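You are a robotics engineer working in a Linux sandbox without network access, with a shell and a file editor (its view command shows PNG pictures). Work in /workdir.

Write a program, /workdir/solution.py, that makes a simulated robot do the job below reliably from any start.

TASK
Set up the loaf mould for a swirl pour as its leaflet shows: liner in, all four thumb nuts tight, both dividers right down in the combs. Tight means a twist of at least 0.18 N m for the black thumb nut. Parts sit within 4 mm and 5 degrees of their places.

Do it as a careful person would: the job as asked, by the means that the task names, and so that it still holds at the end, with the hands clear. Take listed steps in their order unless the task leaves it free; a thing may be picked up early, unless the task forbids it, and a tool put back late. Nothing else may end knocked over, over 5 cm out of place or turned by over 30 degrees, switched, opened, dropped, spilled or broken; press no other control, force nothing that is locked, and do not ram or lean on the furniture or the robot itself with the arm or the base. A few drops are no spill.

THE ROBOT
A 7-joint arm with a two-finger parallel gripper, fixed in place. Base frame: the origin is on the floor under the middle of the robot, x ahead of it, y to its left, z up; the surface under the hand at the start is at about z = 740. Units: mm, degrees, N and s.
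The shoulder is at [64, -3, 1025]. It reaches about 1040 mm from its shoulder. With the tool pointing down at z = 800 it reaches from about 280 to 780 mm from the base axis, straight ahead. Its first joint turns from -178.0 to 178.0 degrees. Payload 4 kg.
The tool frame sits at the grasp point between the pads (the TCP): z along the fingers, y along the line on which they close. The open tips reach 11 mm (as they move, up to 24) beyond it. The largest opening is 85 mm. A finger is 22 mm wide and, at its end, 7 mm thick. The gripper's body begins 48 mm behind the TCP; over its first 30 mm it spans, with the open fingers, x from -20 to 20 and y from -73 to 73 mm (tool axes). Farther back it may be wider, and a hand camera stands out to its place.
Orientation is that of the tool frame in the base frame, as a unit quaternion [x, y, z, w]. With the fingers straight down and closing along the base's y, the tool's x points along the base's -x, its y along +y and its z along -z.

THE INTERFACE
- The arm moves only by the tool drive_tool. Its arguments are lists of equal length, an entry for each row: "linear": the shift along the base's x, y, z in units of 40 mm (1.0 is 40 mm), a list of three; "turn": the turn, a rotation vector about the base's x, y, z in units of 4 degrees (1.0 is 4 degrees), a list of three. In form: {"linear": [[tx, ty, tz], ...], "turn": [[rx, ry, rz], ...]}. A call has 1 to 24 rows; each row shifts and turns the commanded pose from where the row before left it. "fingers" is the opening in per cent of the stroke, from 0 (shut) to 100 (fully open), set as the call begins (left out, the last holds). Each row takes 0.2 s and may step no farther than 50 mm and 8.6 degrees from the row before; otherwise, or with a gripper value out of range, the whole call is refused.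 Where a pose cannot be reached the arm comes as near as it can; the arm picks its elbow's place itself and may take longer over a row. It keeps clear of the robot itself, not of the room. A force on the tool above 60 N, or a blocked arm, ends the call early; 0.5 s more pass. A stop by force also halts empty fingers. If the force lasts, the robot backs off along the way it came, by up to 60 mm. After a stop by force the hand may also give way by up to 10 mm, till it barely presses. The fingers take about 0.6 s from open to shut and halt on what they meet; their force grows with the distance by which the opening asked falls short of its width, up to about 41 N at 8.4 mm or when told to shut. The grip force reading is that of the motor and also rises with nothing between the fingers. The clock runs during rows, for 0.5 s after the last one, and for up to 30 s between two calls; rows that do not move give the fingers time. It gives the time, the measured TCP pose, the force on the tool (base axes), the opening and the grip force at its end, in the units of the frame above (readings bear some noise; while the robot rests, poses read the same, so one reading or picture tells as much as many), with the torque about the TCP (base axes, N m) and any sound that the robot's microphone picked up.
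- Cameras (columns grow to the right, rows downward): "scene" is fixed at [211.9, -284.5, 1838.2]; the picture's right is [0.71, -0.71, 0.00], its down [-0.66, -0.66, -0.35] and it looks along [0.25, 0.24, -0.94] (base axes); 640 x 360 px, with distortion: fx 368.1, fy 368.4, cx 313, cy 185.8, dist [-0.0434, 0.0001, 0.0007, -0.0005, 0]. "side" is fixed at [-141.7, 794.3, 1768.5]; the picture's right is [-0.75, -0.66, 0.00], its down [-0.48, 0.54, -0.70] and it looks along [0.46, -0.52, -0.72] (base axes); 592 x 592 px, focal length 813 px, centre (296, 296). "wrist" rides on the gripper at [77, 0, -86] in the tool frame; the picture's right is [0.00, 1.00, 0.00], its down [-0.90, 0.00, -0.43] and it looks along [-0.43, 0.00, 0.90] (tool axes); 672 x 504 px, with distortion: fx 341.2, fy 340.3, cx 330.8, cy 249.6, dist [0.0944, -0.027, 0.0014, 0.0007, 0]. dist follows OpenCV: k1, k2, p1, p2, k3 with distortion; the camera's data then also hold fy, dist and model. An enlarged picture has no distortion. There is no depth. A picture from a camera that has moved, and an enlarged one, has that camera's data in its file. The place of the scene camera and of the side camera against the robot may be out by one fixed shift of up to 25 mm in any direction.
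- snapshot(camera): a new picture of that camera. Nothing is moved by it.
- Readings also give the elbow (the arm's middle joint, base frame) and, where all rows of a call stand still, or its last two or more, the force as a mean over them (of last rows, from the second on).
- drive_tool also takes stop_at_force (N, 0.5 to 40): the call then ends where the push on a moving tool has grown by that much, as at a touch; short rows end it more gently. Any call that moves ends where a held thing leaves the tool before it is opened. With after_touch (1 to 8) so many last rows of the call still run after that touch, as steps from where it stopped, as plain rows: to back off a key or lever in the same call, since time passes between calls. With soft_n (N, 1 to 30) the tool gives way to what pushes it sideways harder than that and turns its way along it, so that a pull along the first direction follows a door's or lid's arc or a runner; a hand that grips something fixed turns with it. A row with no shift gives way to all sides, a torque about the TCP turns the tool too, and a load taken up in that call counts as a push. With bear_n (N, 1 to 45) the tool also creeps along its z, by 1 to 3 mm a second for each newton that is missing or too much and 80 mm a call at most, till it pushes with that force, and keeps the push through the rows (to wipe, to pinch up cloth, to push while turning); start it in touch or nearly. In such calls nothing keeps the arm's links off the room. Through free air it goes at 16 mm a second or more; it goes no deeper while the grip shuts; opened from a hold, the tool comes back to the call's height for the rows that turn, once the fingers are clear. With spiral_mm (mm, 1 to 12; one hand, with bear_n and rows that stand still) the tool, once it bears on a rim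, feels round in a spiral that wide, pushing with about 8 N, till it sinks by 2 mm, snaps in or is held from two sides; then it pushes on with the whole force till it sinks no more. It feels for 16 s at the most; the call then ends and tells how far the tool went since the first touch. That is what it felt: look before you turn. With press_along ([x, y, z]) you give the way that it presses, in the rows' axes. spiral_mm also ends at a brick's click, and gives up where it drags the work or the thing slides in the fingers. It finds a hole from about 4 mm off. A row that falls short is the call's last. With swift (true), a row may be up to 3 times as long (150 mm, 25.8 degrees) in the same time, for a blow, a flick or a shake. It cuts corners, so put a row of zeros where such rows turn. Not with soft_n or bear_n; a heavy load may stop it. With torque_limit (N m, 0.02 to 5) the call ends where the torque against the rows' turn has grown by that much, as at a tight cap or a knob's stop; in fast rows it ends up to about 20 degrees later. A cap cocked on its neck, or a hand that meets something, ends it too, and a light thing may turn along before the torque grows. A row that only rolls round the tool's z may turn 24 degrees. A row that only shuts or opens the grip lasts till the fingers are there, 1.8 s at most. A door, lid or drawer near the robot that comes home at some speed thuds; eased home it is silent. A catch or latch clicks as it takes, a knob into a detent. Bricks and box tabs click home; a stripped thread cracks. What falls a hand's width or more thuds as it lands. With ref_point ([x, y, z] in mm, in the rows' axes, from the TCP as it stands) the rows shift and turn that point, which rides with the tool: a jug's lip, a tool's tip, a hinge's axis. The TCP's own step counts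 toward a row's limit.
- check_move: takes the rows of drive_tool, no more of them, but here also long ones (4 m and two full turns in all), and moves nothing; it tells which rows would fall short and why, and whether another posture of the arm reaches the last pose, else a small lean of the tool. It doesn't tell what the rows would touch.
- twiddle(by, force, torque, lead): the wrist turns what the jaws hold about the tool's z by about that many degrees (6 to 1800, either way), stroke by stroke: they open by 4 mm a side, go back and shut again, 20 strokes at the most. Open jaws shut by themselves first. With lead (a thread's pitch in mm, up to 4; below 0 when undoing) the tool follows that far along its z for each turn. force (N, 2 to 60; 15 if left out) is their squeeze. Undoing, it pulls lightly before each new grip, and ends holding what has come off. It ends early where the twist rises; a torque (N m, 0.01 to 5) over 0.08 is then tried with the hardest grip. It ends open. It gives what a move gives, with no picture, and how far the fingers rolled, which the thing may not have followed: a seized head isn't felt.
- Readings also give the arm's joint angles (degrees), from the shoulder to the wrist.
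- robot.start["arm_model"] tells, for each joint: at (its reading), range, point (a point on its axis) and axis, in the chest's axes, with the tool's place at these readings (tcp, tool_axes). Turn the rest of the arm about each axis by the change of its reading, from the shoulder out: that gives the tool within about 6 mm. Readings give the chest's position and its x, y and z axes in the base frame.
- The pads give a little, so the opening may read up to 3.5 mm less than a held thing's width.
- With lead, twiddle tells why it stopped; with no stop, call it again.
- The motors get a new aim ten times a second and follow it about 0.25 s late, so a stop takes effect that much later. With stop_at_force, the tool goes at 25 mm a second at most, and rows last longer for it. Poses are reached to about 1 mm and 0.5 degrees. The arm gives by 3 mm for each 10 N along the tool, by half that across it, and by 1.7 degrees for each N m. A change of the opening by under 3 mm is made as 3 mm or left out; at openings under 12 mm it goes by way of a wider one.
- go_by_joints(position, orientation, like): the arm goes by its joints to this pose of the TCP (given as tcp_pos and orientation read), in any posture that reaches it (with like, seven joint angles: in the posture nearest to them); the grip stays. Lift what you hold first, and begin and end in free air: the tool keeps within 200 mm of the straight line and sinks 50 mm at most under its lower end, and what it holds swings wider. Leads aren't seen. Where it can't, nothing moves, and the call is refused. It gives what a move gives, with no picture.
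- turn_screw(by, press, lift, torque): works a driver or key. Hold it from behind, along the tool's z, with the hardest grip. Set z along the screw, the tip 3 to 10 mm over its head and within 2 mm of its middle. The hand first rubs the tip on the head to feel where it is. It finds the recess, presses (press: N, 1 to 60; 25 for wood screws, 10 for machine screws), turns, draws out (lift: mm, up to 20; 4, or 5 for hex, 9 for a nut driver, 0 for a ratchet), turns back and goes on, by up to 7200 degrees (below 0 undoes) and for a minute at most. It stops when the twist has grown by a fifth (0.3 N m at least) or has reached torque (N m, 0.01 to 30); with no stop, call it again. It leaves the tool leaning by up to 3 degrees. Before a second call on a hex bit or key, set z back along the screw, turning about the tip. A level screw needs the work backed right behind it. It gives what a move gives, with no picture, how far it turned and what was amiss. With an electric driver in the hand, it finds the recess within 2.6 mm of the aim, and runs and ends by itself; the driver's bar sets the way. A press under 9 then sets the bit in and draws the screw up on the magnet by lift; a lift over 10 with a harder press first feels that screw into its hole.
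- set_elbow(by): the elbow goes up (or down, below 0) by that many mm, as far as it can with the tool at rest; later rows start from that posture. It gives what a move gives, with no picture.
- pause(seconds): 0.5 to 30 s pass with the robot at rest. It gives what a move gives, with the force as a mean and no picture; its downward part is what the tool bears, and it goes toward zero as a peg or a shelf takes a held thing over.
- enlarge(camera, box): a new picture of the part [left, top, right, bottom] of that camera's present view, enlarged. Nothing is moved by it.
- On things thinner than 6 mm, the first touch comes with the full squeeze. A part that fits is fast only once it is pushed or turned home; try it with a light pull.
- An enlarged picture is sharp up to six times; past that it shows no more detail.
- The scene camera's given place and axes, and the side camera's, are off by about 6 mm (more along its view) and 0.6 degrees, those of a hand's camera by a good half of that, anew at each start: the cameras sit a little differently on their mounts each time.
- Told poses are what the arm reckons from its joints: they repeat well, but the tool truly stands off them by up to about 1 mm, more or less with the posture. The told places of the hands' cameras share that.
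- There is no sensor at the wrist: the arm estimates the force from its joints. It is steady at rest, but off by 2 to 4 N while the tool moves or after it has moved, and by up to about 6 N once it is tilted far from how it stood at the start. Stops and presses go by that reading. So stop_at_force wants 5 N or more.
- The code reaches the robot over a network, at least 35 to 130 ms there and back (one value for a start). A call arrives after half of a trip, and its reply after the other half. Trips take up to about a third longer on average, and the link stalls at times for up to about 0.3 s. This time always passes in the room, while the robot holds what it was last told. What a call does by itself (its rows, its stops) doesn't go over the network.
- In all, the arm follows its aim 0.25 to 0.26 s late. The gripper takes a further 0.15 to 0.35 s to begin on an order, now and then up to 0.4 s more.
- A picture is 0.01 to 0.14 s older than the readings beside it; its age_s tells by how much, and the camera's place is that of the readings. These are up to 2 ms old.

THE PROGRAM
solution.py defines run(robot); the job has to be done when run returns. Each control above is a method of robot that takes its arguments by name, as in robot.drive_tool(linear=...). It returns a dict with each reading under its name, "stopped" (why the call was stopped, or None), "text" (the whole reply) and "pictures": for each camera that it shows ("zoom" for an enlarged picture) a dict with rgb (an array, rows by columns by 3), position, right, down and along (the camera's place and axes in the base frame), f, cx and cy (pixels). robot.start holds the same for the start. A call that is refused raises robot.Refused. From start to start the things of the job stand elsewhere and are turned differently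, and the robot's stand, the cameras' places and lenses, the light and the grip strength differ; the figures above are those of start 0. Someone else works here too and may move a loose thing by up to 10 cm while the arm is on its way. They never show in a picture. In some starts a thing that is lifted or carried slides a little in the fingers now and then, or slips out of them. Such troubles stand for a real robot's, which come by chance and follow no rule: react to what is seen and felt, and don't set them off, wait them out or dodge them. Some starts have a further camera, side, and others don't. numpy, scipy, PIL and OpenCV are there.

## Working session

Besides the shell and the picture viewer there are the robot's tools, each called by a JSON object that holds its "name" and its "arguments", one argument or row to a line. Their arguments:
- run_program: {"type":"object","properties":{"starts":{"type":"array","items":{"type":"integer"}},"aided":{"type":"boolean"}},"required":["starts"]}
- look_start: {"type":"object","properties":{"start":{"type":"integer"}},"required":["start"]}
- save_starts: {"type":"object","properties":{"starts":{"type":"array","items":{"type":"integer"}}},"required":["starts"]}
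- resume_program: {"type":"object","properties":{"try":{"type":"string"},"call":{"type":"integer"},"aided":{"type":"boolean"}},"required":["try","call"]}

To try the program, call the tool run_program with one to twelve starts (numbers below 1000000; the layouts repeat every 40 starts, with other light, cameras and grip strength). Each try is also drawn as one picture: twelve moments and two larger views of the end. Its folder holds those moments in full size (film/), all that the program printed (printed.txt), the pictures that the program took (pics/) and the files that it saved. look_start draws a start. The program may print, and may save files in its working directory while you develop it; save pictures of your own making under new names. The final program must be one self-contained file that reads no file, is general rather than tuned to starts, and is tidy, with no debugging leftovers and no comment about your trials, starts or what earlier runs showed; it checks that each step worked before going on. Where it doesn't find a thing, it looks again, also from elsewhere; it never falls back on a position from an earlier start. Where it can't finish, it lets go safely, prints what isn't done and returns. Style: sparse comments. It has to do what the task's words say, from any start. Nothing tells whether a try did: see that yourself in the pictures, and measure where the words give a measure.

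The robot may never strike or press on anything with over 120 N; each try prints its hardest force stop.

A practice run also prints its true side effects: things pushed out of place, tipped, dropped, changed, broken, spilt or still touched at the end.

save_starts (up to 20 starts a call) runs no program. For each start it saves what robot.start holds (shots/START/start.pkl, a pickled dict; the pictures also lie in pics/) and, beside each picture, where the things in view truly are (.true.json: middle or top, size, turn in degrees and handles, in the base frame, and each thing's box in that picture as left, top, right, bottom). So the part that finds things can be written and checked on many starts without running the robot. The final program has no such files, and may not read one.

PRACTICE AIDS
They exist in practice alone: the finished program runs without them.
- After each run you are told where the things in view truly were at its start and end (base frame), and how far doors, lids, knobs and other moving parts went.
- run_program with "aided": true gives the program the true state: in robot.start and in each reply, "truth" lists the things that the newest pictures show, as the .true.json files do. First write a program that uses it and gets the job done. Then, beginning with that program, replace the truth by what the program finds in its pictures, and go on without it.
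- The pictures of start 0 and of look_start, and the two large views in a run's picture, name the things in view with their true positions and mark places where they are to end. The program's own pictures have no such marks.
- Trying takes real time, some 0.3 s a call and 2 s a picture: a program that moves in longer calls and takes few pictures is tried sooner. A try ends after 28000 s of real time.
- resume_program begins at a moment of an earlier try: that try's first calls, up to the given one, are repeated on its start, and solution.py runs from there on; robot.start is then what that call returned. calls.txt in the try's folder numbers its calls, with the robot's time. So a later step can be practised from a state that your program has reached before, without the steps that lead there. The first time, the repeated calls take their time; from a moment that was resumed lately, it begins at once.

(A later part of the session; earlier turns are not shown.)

```bash
cd /workdir; cat src/d_arm.py src/ee_rescue.py src/g_run.py
```

```text
# ---------------------------------------------------------------- moving

class Trouble(Exception):
    """A step cannot be done."""


class Slipped(Exception):
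    """The held part has left the fingers."""


class Askew(Exception):
    """The held part sits so badly in the fingers that it has to be taken afresh."""


def pointing_down(p, yaw, pitch=0.0):
    return frame(p) @ rz(yaw) @ rx(180) @ ry(pitch)


def slant(hand):
    return 180 - tilt_of(hand)


class Arm:
    def __init__(self, robot):
        self.robot = robot
        model = robot.start['arm_model']
        joints = np.array(model['point'])
        self.shoulder = np.array(robot.start['chest position']) + (*joints[0, :2], joints[1, 2])
        self.upper, self.fore = norm(joints[3] - joints[1]), norm(joints[5] - joints[3])
        self.wrist = norm(model['tcp'] - joints[5])
        self.mend, self.bias, self.least_gap = np.eye(4), np.zeros(3), 0
        self.take(robot.start)
        self.lens = View(robot.snapshot(camera='wrist')['pictures']['wrist'], self.gap, self.mend)

    def take(self, reply):
        self.reply, self.stopped, self.resting = reply, reply['stopped'], False
        self.pose = frame(reply['tcp_pos'] + self.bias)
        self.pose[:3, :3] = Rotation.from_quat(reply['orientation']).as_matrix()
        self.gap = reply['finger_gap']
        if self.least_gap and (self.gap < self.least_gap or 'left the tool' in (self.stopped or '')):
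            self.least_gap = 0
            raise Slipped

    def pause(self, seconds=0.5):
        self.take(self.robot.pause(seconds=seconds))
        self.resting = True

    def look(self, point=None):
        """A picture from the hand; with a point, enlarged to about 4 px a millimetre there."""
        if not self.resting:
            self.pause()
        if point is None:
            picture = self.robot.snapshot(camera='wrist')['pictures']['wrist']
        else:
            camera, full = self.pose @ MOUNT @ self.mend, np.array(self.lens.rgb.shape[1::-1])
            half = full / 2 * min(self.lens.f[0] / 4 / apply(inv(camera), point)[2], 0.9)
            middle = np.clip(self.lens.project(point, camera), half, full - half)
            part = np.r_[middle - half, middle + half].astype(int).tolist()
            picture = self.robot.enlarge(camera='wrist', box=part)['pictures']['zoom']
        view = View(picture, self.gap, self.mend)
        self.pose, self.bias = view.hand, view.hand[:3, 3] - self.reply['tcp_pos']
        return view

    def to_wrist(self, T):
        return T[..., :3, 3] - self.wrist * T[..., :3, 2] - self.shoulder

    def posture(self, T):
        """Joint angles with the elbow on top, for one pose or a stack of them."""
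        d, a, b = self.to_wrist(T), self.upper, self.fore
        j1 = np.arctan2(d[..., 1], d[..., 0])
        j4 = np.arccos(np.clip((norm(d) ** 2 - a * a - b * b) / (2 * a * b), -1, 1))
        j2 = np.arccos(unit(d)[..., 2]) - np.arctan2(b * np.sin(j4), a + b * np.cos(j4))
        R = Rotation.from_euler('ZY', np.stack([j1, j2 + j4], -1)).inv().as_matrix() @ T[..., :3, :3]
        j5, j7 = -np.arctan2(R[..., 1, 2], R[..., 0, 2]), np.arctan2(R[..., 2, 1], R[..., 2, 0])
        return np.degrees([j1, j2, 0 * j1, j4, j5, np.radians(tilt_of(R)), j7])

    def pose_at(self, j):
        forearm = frame(self.shoulder) @ rz(j[0]) @ ry(j[1]) @ shift(0, 0, self.upper) @ ry(j[3]) @ shift(0, 0, self.fore)
        return forearm @ rz(-j[4]) @ ry(j[5]) @ rz(180 - j[6]) @ shift(0, 0, self.wrist)

    def reaches(self, T):
        j = self.posture(T)
        return (23.5 < j[3]) & (j[3] < 138) & (abs(j[4]) < 100) & (14 < j[5]) & (j[5] < 112) & (abs(j[6]) < 168)

    def drawn_in(self, T):
        """T, or the nearest pose toward the shoulder that the stretched arm still reaches."""
        d, T = self.to_wrist(T), T.copy()
        room = np.sqrt(np.maximum((self.upper + self.fore - 18) ** 2 - d[..., 2] ** 2, 0))
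        T[..., :2, 3] -= unit(d[..., :2]) * np.maximum(norm(d[..., :2]) - room, 0)[..., None]
        return T

    def eased(self, T):
        """T drawn in, with as much less slant as the wrist needs there."""
        axis = unit(np.cross(T[:3, 2], (0, 0, -1)))
        poses = [self.drawn_in(at(frame(turn=axis * a) @ T, T[:3, 3])) for a in np.arange(0, slant(T) + 1, 5)]
        return next(filter(self.reaches, poses), poses[0])

    def heading(self, T):
        j = self.posture(self.drawn_in(T))
        return j[0] + j[4] * np.cos(np.radians(j[5])) + j[6]

    def rows(self, poses, **options):
        """Drives through the poses; each call first makes up what the one before has fallen short."""
        for first in range(0, len(poses), 20):
            some = [self.pose] + poses[first:first + 20]
            lead, *rest = [np.r_[(b - a)[:3, 3] / 40, turn_of(b @ inv(a)) / 4] for a, b in zip(some, some[1:])]
            count = int(max(norm(lead[:3]) / 1.2, norm(lead[3:]) / 2.1)) + 1
            steps = np.array([lead / count] * count + rest)[:24]
            self.take(self.robot.drive_tool(linear=steps[:, :3].tolist(), turn=steps[:, 3:].tolist(), **options))
            if self.stopped:
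                return

    def line(self, a, b, step):
        spin = self.heading(b) - self.heading(a)
        rest = turn_of(rz(-spin) @ b @ inv(a))
        count = int(max(norm((b - a)[:3, 3]) / step, (abs(spin) + norm(rest)) / 8)) + 1
        return [at(rz(spin * u) @ frame(turn=rest * u) @ a, (a + (b - a) * u)[:3, 3])
                for u in np.arange(1, count + 1) / count]

    def go(self, *waypoints, step=40.0, **options):
        poses = [self.pose]
        for T in waypoints:
            poses += self.line(poses[-1], T, step)
        self.rows(poses[1:], **options)

    def swing(self, T):
        """A free move by the joints, which also brings the elbow back on top."""
        for P in (T, self.eased(shift(0, 0, 80) @ T)):
            try:
                return self.take(self.robot.go_by_joints(
                    position=P[:3, 3].tolist(), orientation=Rotation.from_matrix(P[:3, :3]).as_quat().tolist(),
                    like=self.posture(P).tolist()))
            except self.robot.Refused as e:
                log('REFUSED', e)
                continue
        self.go(T)

    def rise(self, by):
        self.go(self.drawn_in(shift(0, 0, by) @ self.pose), step=15)

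    def bear(self, force, rows, **options):
        self.rows([self.pose] * rows, bear_n=force, press_along=[0, 0, -1], **options)

    def open_to(self, gap):
        self.least_gap = 0
        self.rows([self.pose], fingers=float(np.clip(gap / 0.85, 0, 100)))

    def shut_on(self, width):
        """Shuts the fingers; True if a thing of this width is between them."""
        self.open_to(0)
        if abs(self.gap - width) < min(2.5, 0.6 * width):
            self.least_gap = max(width - 5, 0.35 * width)
        return self.least_gap > 0


# ---------------------------------------------------------------- parts that have fallen or lie awkwardly

BACK = 60
PAD = np.array([(x, 0, -z) for x in range(-10, 11, 2) for z in range(1, 36, 2)])
PINCHES = {LONG: [(box((-145, 145), (-6, 6), (-77, 0)), axis) for axis in (1, 2)],
           SHORT: [(SHORT.boxes[0], axis) for axis in range(3)],
           LINER: [(box((-113, 113), (s * 29.3, s * 38.5), (-14, 0)), 1) for s in (-1, 1)]
           + [(box((s * 113.3, s * 122.5), (-29, 29), (-14, 0)), 0) for s in (-1, 1)]
           + [(box((-116.5, 116.5), (-32.5, 32.5), (-73, -3)), 1)]
           + [(box((s * 105, s * 120), (-32.5, 32.5), (-73, 0)), 2) for s in (-1, 1)],
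           COMB: [(box((-26, 26), (-40, 11), (-8, 0)), axis) for axis in (1, 2)] + [(COMB.boxes[0], 2)]
           + [(box((s * 26, s * 72), (-11, 11), (-14, 0)), 1) for s in (-1, 1)],
           DIVIDER: [(DIVIDER.boxes[0], 1)]}
# The turns in which a part stays put on the table, each with a cost for the risk that it topples.
RESTS = {LONG: [(SAME, 2), (rx(90), 0), (rx(-90), 0), (ry(90), 8), (ry(-90), 8), (ry(180), 2)],
         SHORT: [(SAME, 1), (rx(90), 0), (rx(-90), 0), (ry(90), 1), (ry(-90), 1), (ry(180), 1)],
         LINER: [(SAME, 0), (rx(85.1), 0), (rx(-85.1), 0), (ry(85.1), 3), (ry(-85.1), 3)],
         COMB: [(SAME, 0), (rx(-90), 1), (ry(90), 6), (ry(-90), 6), (ry(180), 0)],
         DIVIDER: []}


def swept_hand(width):
    """The hand open on its way in, and all but shut on this width."""
    coming = np.concatenate([hand_boxes(opening_for(width)), HOUSINGS])
    coming[:, 0, 2] -= BACK
    return np.concatenate([coming, hand_boxes(width + 3)[2:]])


def any_grasps(shape):
    """(grasp, width, cost) for the ways to pinch the part; small pads far from its middle cost most."""
    for (lo, hi), axis in PINCHES[shape]:
        y, width = np.eye(3)[axis], (hi - lo)[axis]
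        hand = swept_hand(width)
        for z in [s * e for e in np.delete(np.eye(3), axis, 0) for s in (-1, 1)]:
            face = frame((lo + hi + z * (hi - lo)) / 2)
            face[:3, :3] = np.c_[np.cross(y, z), y, z]
            length, _, deep = abs((hi - lo) @ face[:3, :3])
            places = np.linspace(-1, 1, 2 * int(np.sqrt(length) / 2.5) + 1) * max(length / 2 - 10, 0) * (length > 25)
            for x, depth, pitch, flip in itertools.product(set(places), {min(d, deep - 1.5) for d in (8, 12, 22)},
                                                           range(-60, 61, 15), (0, 180)):
                grasp = face @ grasp_at(x, 0, width, depth, pitch, flip)
                pad = apply(grasp, PAD + (0, 0, tip_reach(width)))
                pad = pad[((pad > lo) & (pad < hi)).all(1)]
                if len(pad) > 12 and clearance((grasp, hand), (SAME, shape.boxes)) > 1:
                    yield grasp, width, (norm(pad.mean(0) - shape.middle[:3, 3]) + 40) / np.sqrt(4 * len(pad))


class Rescue:
    """Gets a part into its usual grasp from wherever it lies, if need be by setting it down better in between."""

    def __init__(self, job, shape, place):
        self.job, self.arm, self.shape, self.place = job, job.arm, shape, place
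        self.spots, self.failed = [], []
        self.sides = shape.flips[:2 if shape in (LONG, SHORT, DIVIDER) else 1]
        self.usual = [(side, *option) for side in self.sides for option in job.usual_grasps(shape, place)]
        options = [(side @ grasp, WAYS[shape].width, cost / 300) for side, cost, _, grasp in self.usual]
        self.grasps, self.widths, self.costs = (np.array(column) for column in zip(*options, *any_grasps(shape)))

    def solids(self):
        return self.job.solids() + [(T, shape.boxes, 0) for shape, T in self.job.loose]

    def things(self):
        return self.job.furniture() + self.solids() + [(frame(p), ANY_NUT) for p in self.spots]

    def floor(self, *poses):
        parts = self.job.loose + [(self.shape, T) for T in poses]
        return max([CLEAR_Z] + [apply(T, corners(shape.boxes))[:, 2].max() + 25 for shape, T in parts])

    def possible(self, shape, poses):
        """Which poses leave the part in front of the leaflets and out of the table, the mould and its like."""
        job = self.job
        (table, leaflets, _, *boards), plate = job.furniture(), (job.base, BASE.boxes[:-len(RODS)])
        ok = (inv(leaflets[0]) @ poses @ shape.middle)[:, 2, 3] > 0
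        for thing in [table, *boards, plate, *job.solids()[1:], *[(T, s.boxes) for s, T in job.loose if s is shape]]:
            ok[ok] = clearance((poses[ok], shape.boxes), thing) > -5
        return ok

    def missing(self, shape):
        return WAYS[shape].count - sum(s is shape for s, _ in self.job.placed + self.job.loose)

    def admit(self, shape, guesses, views):
        """Enters the parts that show at any of these poses in the stock."""
        solids = self.solids() + self.job.furniture()[3:]
        for fit in sorted((fit_any_way(shape, T, views, solids) for T in guesses), key=lambda fit: -fit.worth):
            hue = hue_share(shape, fit.T, views, solids)
            ok = (self.missing(shape) and fit.share > 0.58 and fit.worth > 45 and self.possible(shape, fit.T[None])[0]
                  and hue_share(shape, fit.T, views, solids) > 0.6)
            if fit.share > .6: log('  stock' if ok else '     no', shape.name, f'{fit.worth:.0f} {fit.share:.2f}/{fit.seen} hue {hue:.2f}', p6(fit.T @ shape.middle), held_truth(self.job, fit.T, shape) if ok else '')
            if ok:
                self.job.loose.append((shape, fit.T))

    def take_stock(self, y):
        """Finds the mould and the loose parts in this stretch of the table, any way up."""
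        job, arm, views = self.job, self.arm, []
        stands = [(x, aside, pitch) for (x, pitch), order in (((-110, 22), 1), ((40, 10), -1)) for aside in (-130, 0, 130)[::order]]
        arm.open_to(85)
        for x, aside, pitch in stands:
            job.carry(arm.drawn_in(pointing_down((job.base[0, 3] + x, y + aside, 1060), 0, pitch)), self.floor())
            views.append(arm.look())
        if not job.check_mould(views):
            job.find_mould()
        pickle.dump(dict(shape=self.shape.name, c=np.array([job.base[0, 3], y]), views=[v.n for v in views], truth=arm.robot.truth, base=job.base, boards={s.name: T for s, T in job.boards.items()}, place=self.place, placed=[(s.name, T) for s, T in job.placed]), open(f'drop{_N[0]:04d}.pkl', 'wb'))
        self.sort_out(views, np.array([job.base[0, 3], y]))

    def sort_out(self, views, centre):
        job = self.job
        job.loose = []
        homes = {LEFT: job.boards[RACK][1, 3], RIGHT: job.boards[BOARD][1, 3]}
        kinds = [shape for shape, way in WAYS.items() if shape is self.shape or abs(homes[way.side] - centre[1]) < 330]
        self.admit(self.shape, [job.base @ shift(0, 0, z) @ self.place for z in (0, 8, 20, 40)], views)
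        for shape in filter(self.missing, kinds):
            found = search(shape, views, job.top - 20 + BOARD.size[2] + shape.size[2], centre, 330,
                           np.arange(0, 360 / len(WAYS[shape].turns), 1.5), 3)
            self.admit(shape, [T for score, T in found if score > 0.3], views)
        region = shift(*centre, job.top - 20), np.array([box((-260, 260), (-330, 330), (-4, 300))])
        for shape in kinds:
            before = np.inf
            while 0 < self.missing(shape) < before:
                before = self.missing(shape)
                self.admit(shape, search_any_way(shape, views, region, self.solids() + job.furniture()[3:],
                                                 lambda poses: self.possible(shape, poses)), views)
        self.spots = [p for p in dark_spots(views, centre, 330) if not within(p, self.solids(), 12)]
        log('  spots', *self.spots)

    def room(self, hands, widths):
        """How far the hand keeps off everything in each of these poses, and on its way there; negative out of reach."""
        arm, (table, *others) = self.arm, self.things()
        hovers, room = hands @ shift(0, 0, -BACK), np.full(len(hands), -9.0)
        ok = slant(hands) < 95
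        for poses in (hands, hovers, shift(0, 0, 60) @ hands, arm.drawn_in(shift(0, 0, 220) @ hands)):
            ok[ok] = arm.reaches(poses[ok]) if ok.any() else []
        room[ok] = 6
        for width in set(widths):
            for thing in [table] + others:
                for poses, boxes in ((hands, swept_hand(width)), (shift(0, 0, 45) @ hovers, swept_hand(85))):
                    some = (room > 0) & (widths == width)
                    room[some] = np.minimum(room[some], clearance((poses[some], boxes), thing))
        return room

    def cost_at(self, T):
        """What the lack of room costs for each grasp on the part at T."""
        room = self.room(T @ self.grasps, self.widths)
        return np.where(room > 0.3, 4 / np.maximum(room, 0.3), np.inf)

    def rests(self):
        """(pose, risk) for each way that the part can be set down: before the mould, behind it and on the board."""
        job, shape, things = self.job, self.shape, self.things()[1:]
        if shape is DIVIDER:
            for y, lean, flip in itertools.product((47.5, 97.5), (-1, 1), shape.flips):
                T = job.boards[RACK] @ shift(0, y + 2.9 * lean, 0.5) @ rx(20 * lean) @ shift(0, 0, shape.size[2]) @ flip
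                if min(clearance((T, shape.boxes), thing) for thing in self.solids()) > 10:
                    yield T, 0
        front = min(apply(T, corners(board.boxes))[:, 0].min() for board, T in job.boards.items())
        things.append((shift(front - 10, 0, 0) @ ry(90), SLAB))
        table = at(job.base, (*job.base[:2, 3], job.top - 20))[:3, 3]
        areas = [[table + (s * x, y, 0) for x in range(100, 170, 10) for y in range(-90, 91, 30)] for s in (-1, 1)]
        areas.append([job.boards[BOARD][:3, 3] + (x, y, 0) for x in range(-90, 91, 30) for y in range(-30, 61, 30)])
        for (turn, risk), yaw, area in itertools.product(RESTS[shape], range(0, 360, 30), areas):
            T = rz(yaw_of(job.base) + yaw) @ turn @ inv(shape.middle)
            poses = np.array([frame(p - (0, 0, apply(T, corners(shape.boxes))[:, 2].min())) @ T for p in area])
            room = np.min([clearance((shift(0, 0, 9 * (area is areas[2])) @ poses, shape.boxes), thing)
                           for thing in things if area is not areas[2] or thing[0] is not job.boards[BOARD]], 0)
            extent = abs(apply(inv(job.boards[BOARD]) @ poses[room.argmax()], corners(shape.boxes))[:, :2]).max(0)
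            if room.max() > 10 and (area is not areas[2] or (extent < (155, 120)).all()):
                yield poses[room.argmax()], risk + 40 / room.max() + 2 * (area is areas[2])

    def plan(self, T):
        """The best grasp (its number) at T, and the rests with what is still to do from each; None if there is none."""
        here, usual = self.costs + self.cost_at(T), len(self.usual)
        for hand in self.failed:
            here[norm((T @ self.grasps - hand)[:, :3, 3]) < 25] += 20
        onward, rests = np.where(np.arange(len(here)) < usual, 0, np.inf), []
        if here[:usual].min() > 12 and here[usual:].min(initial=np.inf) < np.inf:
            rests = list(self.rests())
            costs = np.array([self.cost_at(pose) for pose, _ in rests]).reshape(len(rests), len(here))
            for _ in range(4):
                to_go = [risk for _, risk in rests] + (self.costs + costs + onward).min(1)
                onward[usual:] = (costs + to_go[:, None] + 6).min(0, initial=np.inf)[usual:]
            rests = [(cost, pose) for cost, (pose, _) in zip(to_go, rests) if cost < np.inf]
        best = (here + onward).argmin()
        log('  plan', (here < np.inf).sum(), 'of', len(here), 'rests', len(rests), 'best', best, f'usual {best < usual} {here[best]:.1f}+{onward[best]:.1f} w{self.widths[best]} slant {slant(T @ self.grasps[best]):.0f}', p6(inv(self.shape.middle) @ self.grasps[best]))
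        return (best, rests) if (here + onward)[best] < np.inf else None

    def look_closer(self, T, hand):
        """The part's pose as seen on the way in to this pose of the hand; None if it is not there."""
        job, arm, hover = self.job, self.arm, hand @ shift(0, 0, -BACK)
        job.carry(hover, self.floor(T))
        arm.open_to(85)
        stands, views = np.array([hover @ shift(0, side, -15) for side in (-35, 35)]), []
        for stand in [*stands[self.room(stands, np.full(2, 85)) > 3], hover]:
            arm.go(stand)
            views.append(arm.look())
        fit = fit_any_way(self.shape, T, views, self.solids() + job.furniture()[3:], (2, 2, 2, 1, 1, 1))
        log('closer', len(views), p6(inv(T @ self.shape.middle) @ fit.T @ self.shape.middle), [round(f.worth) for f in DBG], f'{fit.share:.2f}/{fit.seen}', held_truth(job, fit.T, self.shape))
        draw(fit, f'c{_N[0]}', 1)
        return fit.T if fit.share > 0.5 else None

    def in_hand(self, views):
        """Measures how the part sits in the fingers."""
        job = self.job
        fits = [Fit([(self.shape.wire, job.grip)], shift(x, 0, z) @ ry(pitch), [view.from_hand() for view in views],
                    (2, .3, 2, .5, 3, .5))
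                for x, z in [(0, 0)] + ring(6, 4) for pitch in (0, -3, 3, -7, 7, -12, 12, -18, 18, -26, 26)]
        fit = max(fits, key=lambda fit: fit.worth - 0.3 * (norm(fit.T[:3, 3]) + tilt_of(fit.T)))
        log('in hand', p6(fit.T), f'{fit.share:.2f}/{fit.seen}', held_truth(job, self.arm.pose @ fit.T @ job.grip))
        draw(fit, f'i{_N[0]}', 1)
        if fit.share > 0.5:
            job.grip = fit.T @ job.grip

    def set_down(self, rests, width):
        """Sets the held part down on the best of the rests that the hand can get to; gives its pose, or None."""
        job, arm = self.job, self.arm
        poses = np.array([pose for _, pose in rests])
        for _ in range(3):
            room = self.room(poses @ inv(job.grip), np.full(len(poses), width))
            costs = np.where(room > 0, [cost for cost, _ in rests] + 4 / np.maximum(room, 0.3), np.inf)
            if costs.min() == np.inf:
                break
            T, views = poses[costs.argmin()], []
            log('rest', p6(T @ self.shape.middle), f'{costs.min():.1f} room {room[costs.argmin()]:.1f} slant {slant(T @ inv(job.grip)):.0f}')
            job.carry(shift(0, 0, 60) @ T @ inv(job.grip), self.floor())
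            for height in (60, 25):
                arm.go(shift(0, 0, height) @ T @ inv(job.grip), stop_at_force=10)
                views.append(arm.look())
            self.in_hand(views)
            hand = T @ inv(job.grip)
            if self.room(hand[None], np.array([width]))[0] > -2:
                arm.go(shift(0, 0, 8) @ hand, stop_at_force=10)
                arm.go(shift(0, 0, -8) @ hand, stop_at_force=6, step=2)
                log('down', p6(inv(T) @ arm.pose @ job.grip))
                job.let_go(opening_for(width))
                arm.go(hand @ shift(0, 0, -BACK))
                return T
        job.put_back()
        return None

    def choose(self, y):
        """Takes stock till a part of the kind can be taken or is in place, strays first; gives its pose and plan."""
        job, shape, seen = self.job, self.shape, False
        for y in (y, WAYS[shape].side, job.base[1, 3], LEFT + RIGHT - WAYS[shape].side):
            self.take_stock(y)
            stock, parts = job.loose, [T for s, T in job.loose if s is shape]
            if any(job.accept(shape, T @ side, self.place) for T in parts for side in self.sides):
                return None, None
            for T in sorted(parts, key=lambda T: (abs(T[2, 2]) > 0.995 and not job.in_mould(T[:3, 3]), -(T @ shape.middle)[2, 3])):
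                job.loose = [part for part in stock if part[1] is not T]
                seen, plan = True, self.plan(T)
                if plan:
                    return T, plan
            job.loose = stock
        raise Trouble(f'the {shape.name} lies where the hand cannot take it' if seen else f'no {shape.name} in sight')

    def fetch(self, y):
        """Gives the part's place as it is held, or None if it has fallen right into that place."""
        job, arm, shape, T = self.job, self.arm, self.shape, None
        for _ in range(12):
            plan = T is not None and self.plan(T)
            if not plan:
                T, plan = self.choose(y)
                if T is None:
                    return None
            (best, rests), y = plan, T[1, 3]
            grasp, width = self.grasps[best], self.widths[best]
            seen = self.look_closer(T, T @ grasp)
            if seen is not None and (norm(((seen - T) @ grasp)[:3, 3]) > 8 or norm(turn_of(seen @ inv(T))) > 8):
                T = seen
            elif seen is None or not job.close_on(shape, seen, grasp, width):
                self.failed.append(T @ grasp)
                job.loose, T = job.loose + [(shape, T)], None
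            elif best < len(self.usual):
                _, _, turn, grasp = self.usual[best]
                job.grip, goal = inv(grasp), self.place @ rz(turn)
                job.carry(job.over(goal), self.floor())
                return goal
            else:
                T = self.set_down(rests, width)
                y = arm.pose[1, 3]
        raise Trouble(f'could not take the {shape.name}')


# ---------------------------------------------------------------- the leaflet's steps

def run(robot):
    robot = Spy(robot)
    job = Job(robot)
    nuts = Nuts(job)
    steps = [('finding the base', job.survey),
             ('first long wall', lambda: job.long_wall(-1)), ('second long wall', lambda: job.long_wall(1)),
             ('first short wall', lambda: job.short_wall(-1)), ('second short wall', lambda: job.short_wall(1)),
             ('liner', job.liner),
             ('first comb', lambda: job.comb(-1)), ('second comb', lambda: job.comb(1)),
             ('first two thumb nuts', lambda: nuts.clamp(-1)), ('last two thumb nuts', lambda: nuts.clamp(1)),
             ('first divider', lambda: job.divider(-1)), ('second divider', lambda: job.divider(1))]
    resume(job, steps)
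    try:
        while steps:
            steps[0][1]()
            steps.pop(0)
            amiss = job.true_up() if job.placed else []
        print(f'Not seen in place at the end: {", ".join(amiss)}.' if amiss else 'The mould is set up.')
    except (Trouble, robot.Refused) as trouble:
        log('TROUBLE', trouble)
        print(f'Stopped: {trouble}. Not done: {", ".join(name for name, _ in steps)}.')
    try:
        if job.held:
            job.put_back()
    except Slipped:
        print('The part in the hand slipped out.')
    job.arm.rise(max(1000 - job.arm.pose[2, 3], 0))
```

```bash
cd /workdir; cat src/f_nuts.py dev.py e17.py sb.py lg.sh rl.sh
```

```text
# ---------------------------------------------------------------- the thumb nuts

KNOB = (0, 0, -5)
NUT_WIDTH, NUT_OPENING = 27.5, 37
NUT_SEAT = WALL_TOP + COMB.size[2] + NUT.size[2]
NUT_TRAVEL = ROD_TOP + NUT.size[2] - NUT_SEAT
THREAD = 6.0
SNUG, TIGHT = 0.1, 0.32


def nut_grasp(spin=15, lean=0, depth=5, aside=0):
    """The hand on two flats of the knob, leaning about the line between them."""
    return frame(KNOB) @ pointing_down((0, 0, 0), spin, lean) @ shift(aside, 0, depth - tip_reach(NUT_WIDTH))


class Nuts:
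    def __init__(self, job):
        self.job, self.arm = job, job.arm
        self.spots = []

    def seat(self, rod):
        return shift(*rod, NUT_SEAT)

    def scout(self, y):
        job = self.job
        views = job.overlook(y, 4)
        self.spots = [p for p in dark_spots(views, (520, y), 340) if not job.in_mould(p)]
        log('spots', *self.spots, DBG[1][:7])

    def inspect(self, point):
        """The pose of the nut at about this point, from two sides; None if there is none."""
        arm, views = self.arm, []
        outward = rz(np.degrees(np.arctan2(*(point - arm.shoulder)[1::-1])))
        stands = []
        for side in (-100, 100):
            poses = [frame(point) @ outward @ pointing_down((x, side, 155), 0, 25.5) for x in range(-32, -200, -25)]
            stands.append(next((T for T in poses if arm.reaches(T) and self.room(T) > 10), arm.drawn_in(poses[-1])))
        for T in sorted(stands, key=lambda T: norm((T - arm.pose)[:3, 3])):
            self.job.travel(T)
            views.append(arm.look(point))
        for middle in [point] + dark_spots(views, point[:2], 70)[:1]:
            fit = search_nut(views, middle, (11, 11, 11))
            log('nut', middle, pf(fit))
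            draw(fit, f'n{_N[0]}', 1)
            if fit.share > 0.7 and fit.seen > 40:
                return fit.T
        return None

    def find(self):
        for y in (None, RIGHT, MIDDLE, LEFT, RIGHT):
            if y is not None:
                self.scout(y)
            while self.spots:
                T = self.inspect(self.spots.pop(0))
                if T is not None:
                    return T
                if y is None:
                    break
        raise Trouble('no thumb nut in sight')

    def room(self, hand):
        """How far the hand keeps off everything known, with its jaws open or on a nut."""
        job = self.job
        things = job.solids() + job.furniture() + [(frame(p), ANY_NUT) for p in self.spots]
        ours = hand, np.concatenate([hand_boxes(NUT_OPENING), hand_boxes(NUT_WIDTH), HOUSINGS])
        return min(clearance(ours, thing) for thing in things)

    def workable(self, hand):
        return all(self.arm.reaches(P) for P in (hand, hand @ shift(0, 0, -30), shift(0, 0, 40) @ hand))

    def on_rod(self, grip, rod):
        """The best place on the rod for a nut so held, or None."""
        places = [self.seat(rod) @ rz(yaw) for yaw in range(0, 360, 30)]
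        hands = [(self.job.base @ place @ inv(grip), place) for place in places]
        good = [(abs(self.arm.posture(hand)[4]) + abs(self.arm.posture(hand)[6]), place) for hand, place in hands
                if slant(hand) < 34 and self.workable(hand) and self.room(hand) > 0]
        return min(good, key=lambda g: g[0])[1] if good else None

    def pitches(self, grip):
        """(cost, pitch) of the hand that lay a nut so held down upright, on its side or, failing that, on its top."""
        options = []
        for pitch in np.arange(-35, 66, 2.5):
            tilt = tilt_of(pointing_down((0, 0, 0), 0, pitch) @ grip)
            if tilt < 18:
                options.append((100 + 1.5 * tilt + abs(pitch), pitch))
            elif abs(tilt - 90) < 3 or tilt > 177:
                options.append((3 * tilt + abs(pitch), pitch))
        return sorted(options)

    def on_board(self, grip):
        """The hand's pose that lays a nut so held down better on the board, or None."""
        arm = self.arm
        spots = [self.job.boards[BOARD][:3, 3] + (x, y, 0) for x in (-100, -40, 20) for y in (20, -30)]
        spots = [p for p in spots if all(norm((p - other)[:2]) > 60 for other in self.spots)]
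        spots.sort(key=lambda p: abs(norm((p - arm.shoulder)[:2]) - 500))
        for _, pitch in self.pitches(grip)[:3]:
            for spot in spots:
                hands = []
                for yaw in range(-180, 180, 20):
                    hand = pointing_down(spot, yaw, pitch)
                    low = apply(hand @ grip, NUT.points)[:, 2].min()
                    hand = shift(*(spot - apply(hand @ grip, KNOB))[:2], spot[2] - low + 0.3) @ hand
                    if self.workable(hand):
                        hands.append((abs(arm.posture(hand)[6]), hand))
                for _, hand in sorted(hands, key=lambda h: h[0]):
                    hand = shift(0, 0, np.clip(0.5 - self.room(hand), 0, 2.5)) @ hand
                    if self.room(hand) > 0.4:
                        return hand
        return None

    def plan(self, T, rod):
        """The grasp that brings the nut onto the rod, or else closest to upright."""
        options = []
        for lean in np.arange(-180, 180, 7.5):
            laid = self.pitches(inv(nut_grasp(lean=lean)))
            if not laid:
                continue
            onward = 2 * abs(lean) if abs(lean) <= 30 else laid[0][0]
            for spin in range(15, 360, 30):
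                hand = T @ nut_grasp(spin, lean)
                if slant(hand) < 56 and self.workable(hand):
                    cost = onward + slant(hand) + 0.15 * abs(self.arm.posture(hand)[6])
                    options += [(cost + 8 * (5 - depth) + 3 * abs(aside), (spin, lean, depth, aside))
                                for depth in (5, 3, 1) for aside in (0, -4, 4, -7, 7)]
        for margin in (1.5, 0.3, -1):
            for _, how in sorted(options):
                grasp = nut_grasp(*how)
                if all(self.room(T @ grasp @ shift(0, 0, back)) > margin for back in (0, -15)):
                    if self.on_rod(inv(grasp), rod) is not None or self.on_board(inv(grasp)) is not None:
                        log('plan', np.array(how), margin, f'slant {slant(T @ grasp):.0f}', self.arm.posture(T @ grasp).round())
                        return grasp
        raise Trouble('a thumb nut is out of reach')

    def sight(self, T, sigma):
        """The fit of a nut that is expected at T, in a close picture."""
        view = self.arm.look(apply(T, KNOB))
        for shifts in ([(0, 0)], ring(2, 6) + ring(4, 8)):
            fits = [Fit([(NUT, SAME)], shift(x, y, 0) @ T @ shift(0, 0, z) @ rz(spin), [view], sigma, (), (8, 4, 2, 2))
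                    for spin in (0, -10, 10) for z in (0, -2, 2) for x, y in shifts]
            fit = max(fits, key=lambda f: round(f.share, 1))
            if fit.share > 0.7:
                break
        draw(fit, f's{_N[0]}', 1)
        return fit

    def take(self, T, grasp):
        job, arm = self.job, self.arm
        job.travel(T @ grasp @ shift(0, 0, -30))
        arm.open_to(NUT_OPENING + 12)
        fit = self.sight(T, (2, 2, 1, 1, 1, 5))
        log('hover', p6(inv(T) @ fit.T), pf(fit))
        if fit.share < 0.6:
            return False
        T = frame((fit.T - T)[:3, 3] * (1, 1, 0)) @ T
        arm.go(T @ grasp @ shift(0, 0, -15), fingers=NUT_OPENING / 0.85)
        arm.go(T @ grasp, stop_at_force=10)
        if not arm.shut_on(NUT_WIDTH - 0.5):
            job.let_go(NUT_OPENING)
            return False
        job.held, job.grip, job.source = NUT, inv(arm.pose) @ T, arm.pose
        arm.rise(30)
        self.in_hand()
        return True

    def in_hand(self):
        """Measures how the nut sits in the fingers."""
        job, arm = self.job, self.arm
        fit = self.sight(arm.pose @ job.grip, (2, 2, 2, 3, 3, 8))
        log('held', p6(inv(arm.pose @ job.grip) @ fit.T), pf(fit), held_truth(job, fit.T))
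        if fit.share > 0.6:
            job.grip = inv(arm.pose) @ fit.T

    def turn_over(self):
        job = self.job
        hand = self.on_board(job.grip)
        if hand is None:
            raise Trouble('no room to turn a thumb nut over')
        log('lay', f'slant {slant(hand):.0f} tilt {tilt_of(hand @ job.grip):.0f}', self.arm.posture(hand))
        job.travel(shift(0, 0, 25) @ hand)
        self.arm.go(hand, stop_at_force=10, step=4)
        job.let_go(NUT_OPENING)
        self.spots.insert(0, np.r_[apply(hand @ job.grip, KNOB)[:2], TABLE_Z + 19])

    def slip_on(self, place):
        """Slips the held nut over its rod, down to where the thread begins."""
        job, arm = self.job, self.arm
        for _ in range(5):
            job.travel(job.above(place, NUT_TRAVEL + 15))
            self.in_hand()
            if not job.check_mould([arm.look()]):
                job.find_mould()
                continue
            arm.go(job.above(place, NUT_TRAVEL + 5), stop_at_force=10)
            self.in_hand()
            job.check_mould([arm.look()])
            log('REL', p6(inv(job.base @ place) @ arm.pose @ job.grip))
            arm.go(job.above(place, NUT_TRAVEL + 3))
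            arm.go(job.above(place, 3), stop_at_force=6, step=2)
            log('height', job.height(place))
            if job.height(place) > NUT_TRAVEL - 5:
                arm.bear(8, 3, spiral_mm=3)
                log('height spiral', job.height(place))
            self.in_hand()
            if job.height(place) < NUT_TRAVEL - 5:
                return job.let_go(NUT_OPENING)
        raise Trouble('a thumb nut does not go over its rod')

    def put_on(self, rod):
        for _ in range(9):
            try:
                T = self.find()
                if self.take(T, self.plan(T, rod)):
                    place = self.on_rod(self.job.grip, rod)
                    if place is not None:
                        return self.slip_on(place)
                    self.turn_over()
            except Slipped:
                log('SLIPPED nut')
                self.job.held, self.spots = None, []
                self.arm.pause(2)
        raise Trouble('could not put a thumb nut on')

    def measure(self, rod, height):
        """The pose in the mould of the nut on this rod, expected at this height over its seat; None if it is not there."""
        job, arm = self.job, self.arm
        for _ in range(2):
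            seat = job.base @ self.seat(rod)
            outward = np.degrees(np.arctan2(*(seat[:3, 3] - arm.shoulder)[1::-1]))
            T = shift(*seat[:2, 3], seat[2, 3] + height) @ rz(outward + 30)
            job.travel(T @ nut_grasp() @ shift(0, 0, -30))
            if job.check_mould([arm.look()]):
                break
            job.find_mould()
        seat = job.base @ self.seat(rod)
        fit = self.sight(at(T, seat[:3, 3] + (0, 0, height)), (.7, .7, 2, 1, 1, 8))
        log('on rod', rod, (fit.T - seat)[:3, 3], pf(fit), held_truth(job, fit.T, NUT))
        return level(inv(job.base) @ fit.T, NUT_SEAT + (fit.T - seat)[2, 3]) if fit.share > 0.6 else None

    def turn(self, nut, degrees, torque):
        """Turns the nut down; gives how far the fingers rolled and whether the torque was reached."""
        arm, rolled, reached = self.arm, 0, False
        if not 0 < arm.gap - NUT_OPENING + 2 < 8:
            arm.open_to(NUT_OPENING)
        arm.go(self.job.base @ nut @ nut_grasp(depth=6.5), stop_at_force=12)
        for _ in range(6):
            reply = arm.robot.twiddle(by=float(np.clip(degrees - rolled, 6, 1800)), force=15, torque=torque, lead=1.0)
            arm.take(reply)
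            rolled, reached = rolled + reply['fingers rolled'], 'torque' in (reply['stopped'] or '')
            log('turned', f'{degrees:.0f}', torque, reply['fingers rolled'], reply['strokes'], reply['stopped'])
            if reached or rolled > degrees - 30:
                break
        arm.rise(30)
        return rolled, reached

    def run_down(self, rod):
        for _ in range(3):
            self.put_on(rod)
            nut = self.measure(rod, THREAD + 0.5)
            if nut is not None:
                return self.turn(nut, 360 * (THREAD - 0.5), SNUG)
        raise Trouble('a thumb nut does not stay on its rod')

    def tighten(self, rod, torque):
        """Turns the nut until it resists with this torque; gives how far it turned."""
        nut = self.measure(rod, 0.5)
        if nut is None:
            raise Trouble('a thumb nut is not down on its comb')
        rolled, reached = self.turn(nut, 1800, torque)
        if not reached:
            raise Trouble('a thumb nut does not get tight')
        return rolled

    def clamp(self, end):
        """Runs both nuts of a comb down before tightening either, since one alone would tip the comb."""
        job = self.job
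        rods = [rod for rod in RODS if rod[0] * end > 0]
        for rod in rods:
            self.run_down(rod)
        save(job, f'down{end}')
        self.tighten(rods[1], SNUG)
        for k in range(6):
            if self.tighten(rods[k % 2], TIGHT) < 40 and k > 1:
                break
        for rod in rods:
            nut = self.measure(rod, 0)
            if nut is None or nut[2, 3] > NUT_SEAT + 3:
                raise Trouble('a thumb nut is not down on its comb')
            job.placed.append((NUT, nut))
        save(job, f'done{len(job.placed)}')

import pickle, time, os, sys
np.set_printoptions(precision=2,suppress=True,linewidth=200)
_L=open('log.txt','w'); _T0=time.time(); _N=[0]; _V=[]
def log(*a):
    print(f'{time.time()-_T0:5.0f} #{_N[0]}',*a,file=_L); _L.flush()
def pz(T): return f'[{T[0,3]:.2f} {T[1,3]:.2f} {T[2,3]:.2f} y{yaw_of(T):.2f} t{tilt_of(T):.2f}]'
def p6(T): return f'{T[:3,3]}{turn_of(T)}'
class Spy:
    def __init__(s,r): s._r=r; s.start=r.start; s.Refused=r.Refused; s.truth=r.start.get('truth'); s.quiet=False
    def __getattr__(s,n):
        f=getattr(s._r,n)
        def g(**kw):
            r=f(**kw); _N[0]+=1
            if 'truth' in r: s.truth=r['truth']
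            if 'tcp_pos' in r and n not in('snapshot','enlarge'):
                k={a:b for a,b in kw.items() if a not in('linear','turn','position','orientation','like')}
                d=np.sum(kw['linear'],0)*40 if 'linear' in kw else ''
                extra=[l for l in r['text'].split('\n') if not l.startswith(('t:','tcp_pos','orientation','wrist_force','moment','finger_gap','grip_force','joint','elbow','chest'))]
                extra=[l for l in extra if not l.startswith('mean force')]
                if n!='pause' or extra: log('   .',n[:5],len(kw.get('linear',[])),d,k,'t',r['t'],'p',*r['tcp_pos'],'F',*r['wrist_force'],'M',*r['moment'],'g',r['finger_gap'],r['grip_force'],'j',*np.round(r['joint angles']).astype(int),*[e[:60] for e in extra])
            return r
        return g
_look=Arm.look
def look(s,box=None):
    v=_look(s,box); v.n=_N[0]
    pickle.dump({k:x for k,x in v.__dict__.items() if k!='rgb'},open(f'view{v.n:04d}.pkl','wb'))
    return v
Arm.look=look
SH={s.name:s for s in (BASE,LONG,SHORT,LINER,COMB,DIVIDER,NUT)}
def save(j,tag):
    st=dict(mend=j.arm.mend,bias=j.arm.bias,base=j.base,top=j.top,placed=[(s.name,T) for s,T in j.placed],held=j.held and j.held.name,grip=j.grip,n=_N[0],boards={s.name:T for s,T in j.boards.items()},source=j.source)
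    pickle.dump(st,open(f'st_{tag}.pkl','wb')); log('SAVE',tag,_N[0])
def restore(j,f):
    st=pickle.load(open(f,'rb')); j.arm.mend,j.arm.bias,j.base,j.grip=st['mend'],st['bias'],st['base'],st['grip']
    j.top=st.get('top',760.); j.boards={s:st['boards'][s.name] for s in (BOARD,RACK)}; j.source=st.get('source'); j.placed=[(SH[n],T) for n,T in st['placed']]; j.held=SH.get(st['held']); _N[0]=st['n']; j.arm.take(j.arm.reply)
def draw(fit,name,scale=2):
    ims={}
    for view,pts,pix,nor in fit.marks:
        im=ims.setdefault(id(view),cv2.resize(view.rgb[...,::-1],None,fx=scale,fy=scale,interpolation=cv2.INTER_CUBIC))
        q=view.project(apply(fit.T,pts)); r=((q-pix)*nor).sum(1)
        for a,e in zip(q,r): cv2.circle(im,tuple(np.rint(((a+.5)*scale-.5)*16).astype(int).tolist()),24,(0,255,0) if abs(e)<.8 else (0,0,255),-1,cv2.LINE_AA,4)
    for k,im in enumerate(ims.values()): cv2.imwrite(f'{name}_{k}.jpg',im)
def pf(f): return f'{pz(f.T)} sh{f.share:.2f}/{f.by_edge:.2f}/{f.seen} sg{f.sigma}'

NAMES={'long wall':'long mould','short wall':'short mould','liner':'liner','comb':'comb','divider':'divider','thumb nut':'nut'}
def held_truth(j,T,shape=None):
    shape=shape or j.held; tr=j.arm.robot.truth
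    if not tr: return ''
    th=tr['things'] if isinstance(tr,dict) else tr
    c=apply(T,(0,-14.5 if shape.name=='comb' else 0,-shape.size[2]/2))
    th=[x for x in th if NAMES[shape.name] in x['name']]
    if not th: return 'TRUTH none'
    x=min(th,key=lambda x:norm(np.array(x['centre'])-c))
    return f"TRUTH {np.round(T[:3,:3].T@(np.array(x['centre'])-c),1)} tilt {x['tilt']}/{tilt_of(T):.1f} yaw {x['yaw']}"
def resume(j,steps):
    if os.path.exists('/workdir/resume.pkl'):
        restore(j,'/workdir/resume.pkl'); n=len(j.placed)
        del steps[:{9:9,11:10,12:11}.get(n,n+1)]
def base_truth(j,T):
    tr=j.arm.robot.truth
    if not tr: return ''
    th=[x for x in (tr['things'] if isinstance(tr,dict) else tr) if 'base' in x['name']]
    return f"TRUTH {np.round(T[:3,:3].T@(np.array(th[0]['centre'])-T[:3,3]),1)[:2]}" if th else ''

CHANCE={LONG:.7,SHORT:.7,LINER:.7,COMB:.5,DIVIDER:.7}; LAST=7
_set_in=Job.set_in
def set_in(job,place):
    arm,shape,rng,n=job.arm,job.held,job.rng,len(job.placed)
    if n in job.dropped or rng.random()>CHANCE[shape]:
        job.dropped.add(n); return _set_in(job,place)
    job.dropped.add(n)
    T=job.over(place); z=CLEAR_Z+max(shape.size[2],25)
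    up,over=[arm.drawn_in(at(P,(*P[:2,3],max(P[2,3],z)))) for P in (arm.pose,T)]
    poses=[arm.pose]
    for W in (up,over,T): poses+=arm.line(poses[-1],W,40)
    k=int(rng.integers(1,len(poses)) if rng.random()<.4 else rng.integers(1,min(5,len(poses))))
    arm.rows(poses[1:k+1]); arm.least_gap=0
    arm.rows((poses[k+1:k+4]+[poses[-1]]*3)[:3],fingers=float(min(100,(arm.gap+12)/.85)))
    log('DROP',shape.name,k,len(poses)); raise Slipped
Job.set_in=set_in
def run(robot):
    robot=Spy(robot); job=Job(robot); job.dropped=set()
    job.rng=np.random.default_rng(int(abs(robot.start['pictures']['wrist']['rgb'].astype(int).sum())))
    steps=[job.survey,lambda:job.long_wall(-1),lambda:job.long_wall(1),lambda:job.short_wall(-1),lambda:job.short_wall(1),job.liner,lambda:job.comb(-1),lambda:job.comb(1),lambda:job.divider(-1),lambda:job.divider(1)][:LAST+1]
    resume(job,steps)
    try:
        for s in steps: s()
        log('ALL DONE')
    except (Trouble,Slipped) as e: log('TROUBLE',repr(e)); print(repr(e))
def sub(f,a,b):
    s=open(f).read(); assert s.count(a)==1,(f,a,s.count(a)); open(f,'w').write(s.replace(a,b))
def between(f,a,b,new):
    s=open(f).read(); i=s.index(a); j=s.index(b,i) if b else len(s); open(f,'w').write(s[:i]+new+s[j:])
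A,B,C,S,D,J,R,N,G=('/workdir/src/'+n+'.py' for n in 'a_geom b_shapes c_vision cc_seek d_arm e_job ee_rescue f_nuts g_run'.split())
#!/bin/bash
# lg.sh run [pattern-to-drop]
f=$(ls -d /workdir/runs/$1*/ | head -1)log.txt
grep -v "${2:-   \. }" $f | sed 's/^ *[0-9]* //; s/ sg\[[^]]*\]//' | cut -c1-${3:-230}
#!/bin/bash
# rescue log
for d in /workdir/runs/$1*/; do echo "== $d"; grep -E "${2:-DROP|SLIP|ASKEW|plan|closer|in hand|rest|down|TROUBLE|SAVE done|ALL DONE|stock|carried}" $d/log.txt | python3 -c "
import sys,re,numpy as np
cur=''
for l in sys.stdin:
    l=re.sub(r'\s+',' ',l).replace('[ ','[').replace(' ]',']').strip()
    m=re.search(r'(DROP|SLIPPED) (\w+)',l)
    if m: cur=m[2]
    if 'SLIPPED' in l and prev.find('DROP')>=0: continue
    prev=l
    if 'carried' in l:
        a=[float(x) for x in re.findall(r'-?\d+\.?\d*',l.split('carried')[1])[:6]]
        if max(map(abs,a))<2.5: continue
    if 'stock' in l:
        e=re.search(r'TRUTH \[(.*?)\] tilt (\d+)',l)
        if e and max(abs(float(x)) for x in e[1].split())<3 and int(e[2])<3: continue
    l=re.sub(r'(\d\.\d)\d+',r'\1',l) if 'closer' in l or 'down' in l or 'rest' in l else l
    print(l.split(' ',1)[1][:${3:-190}])
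"; done
```

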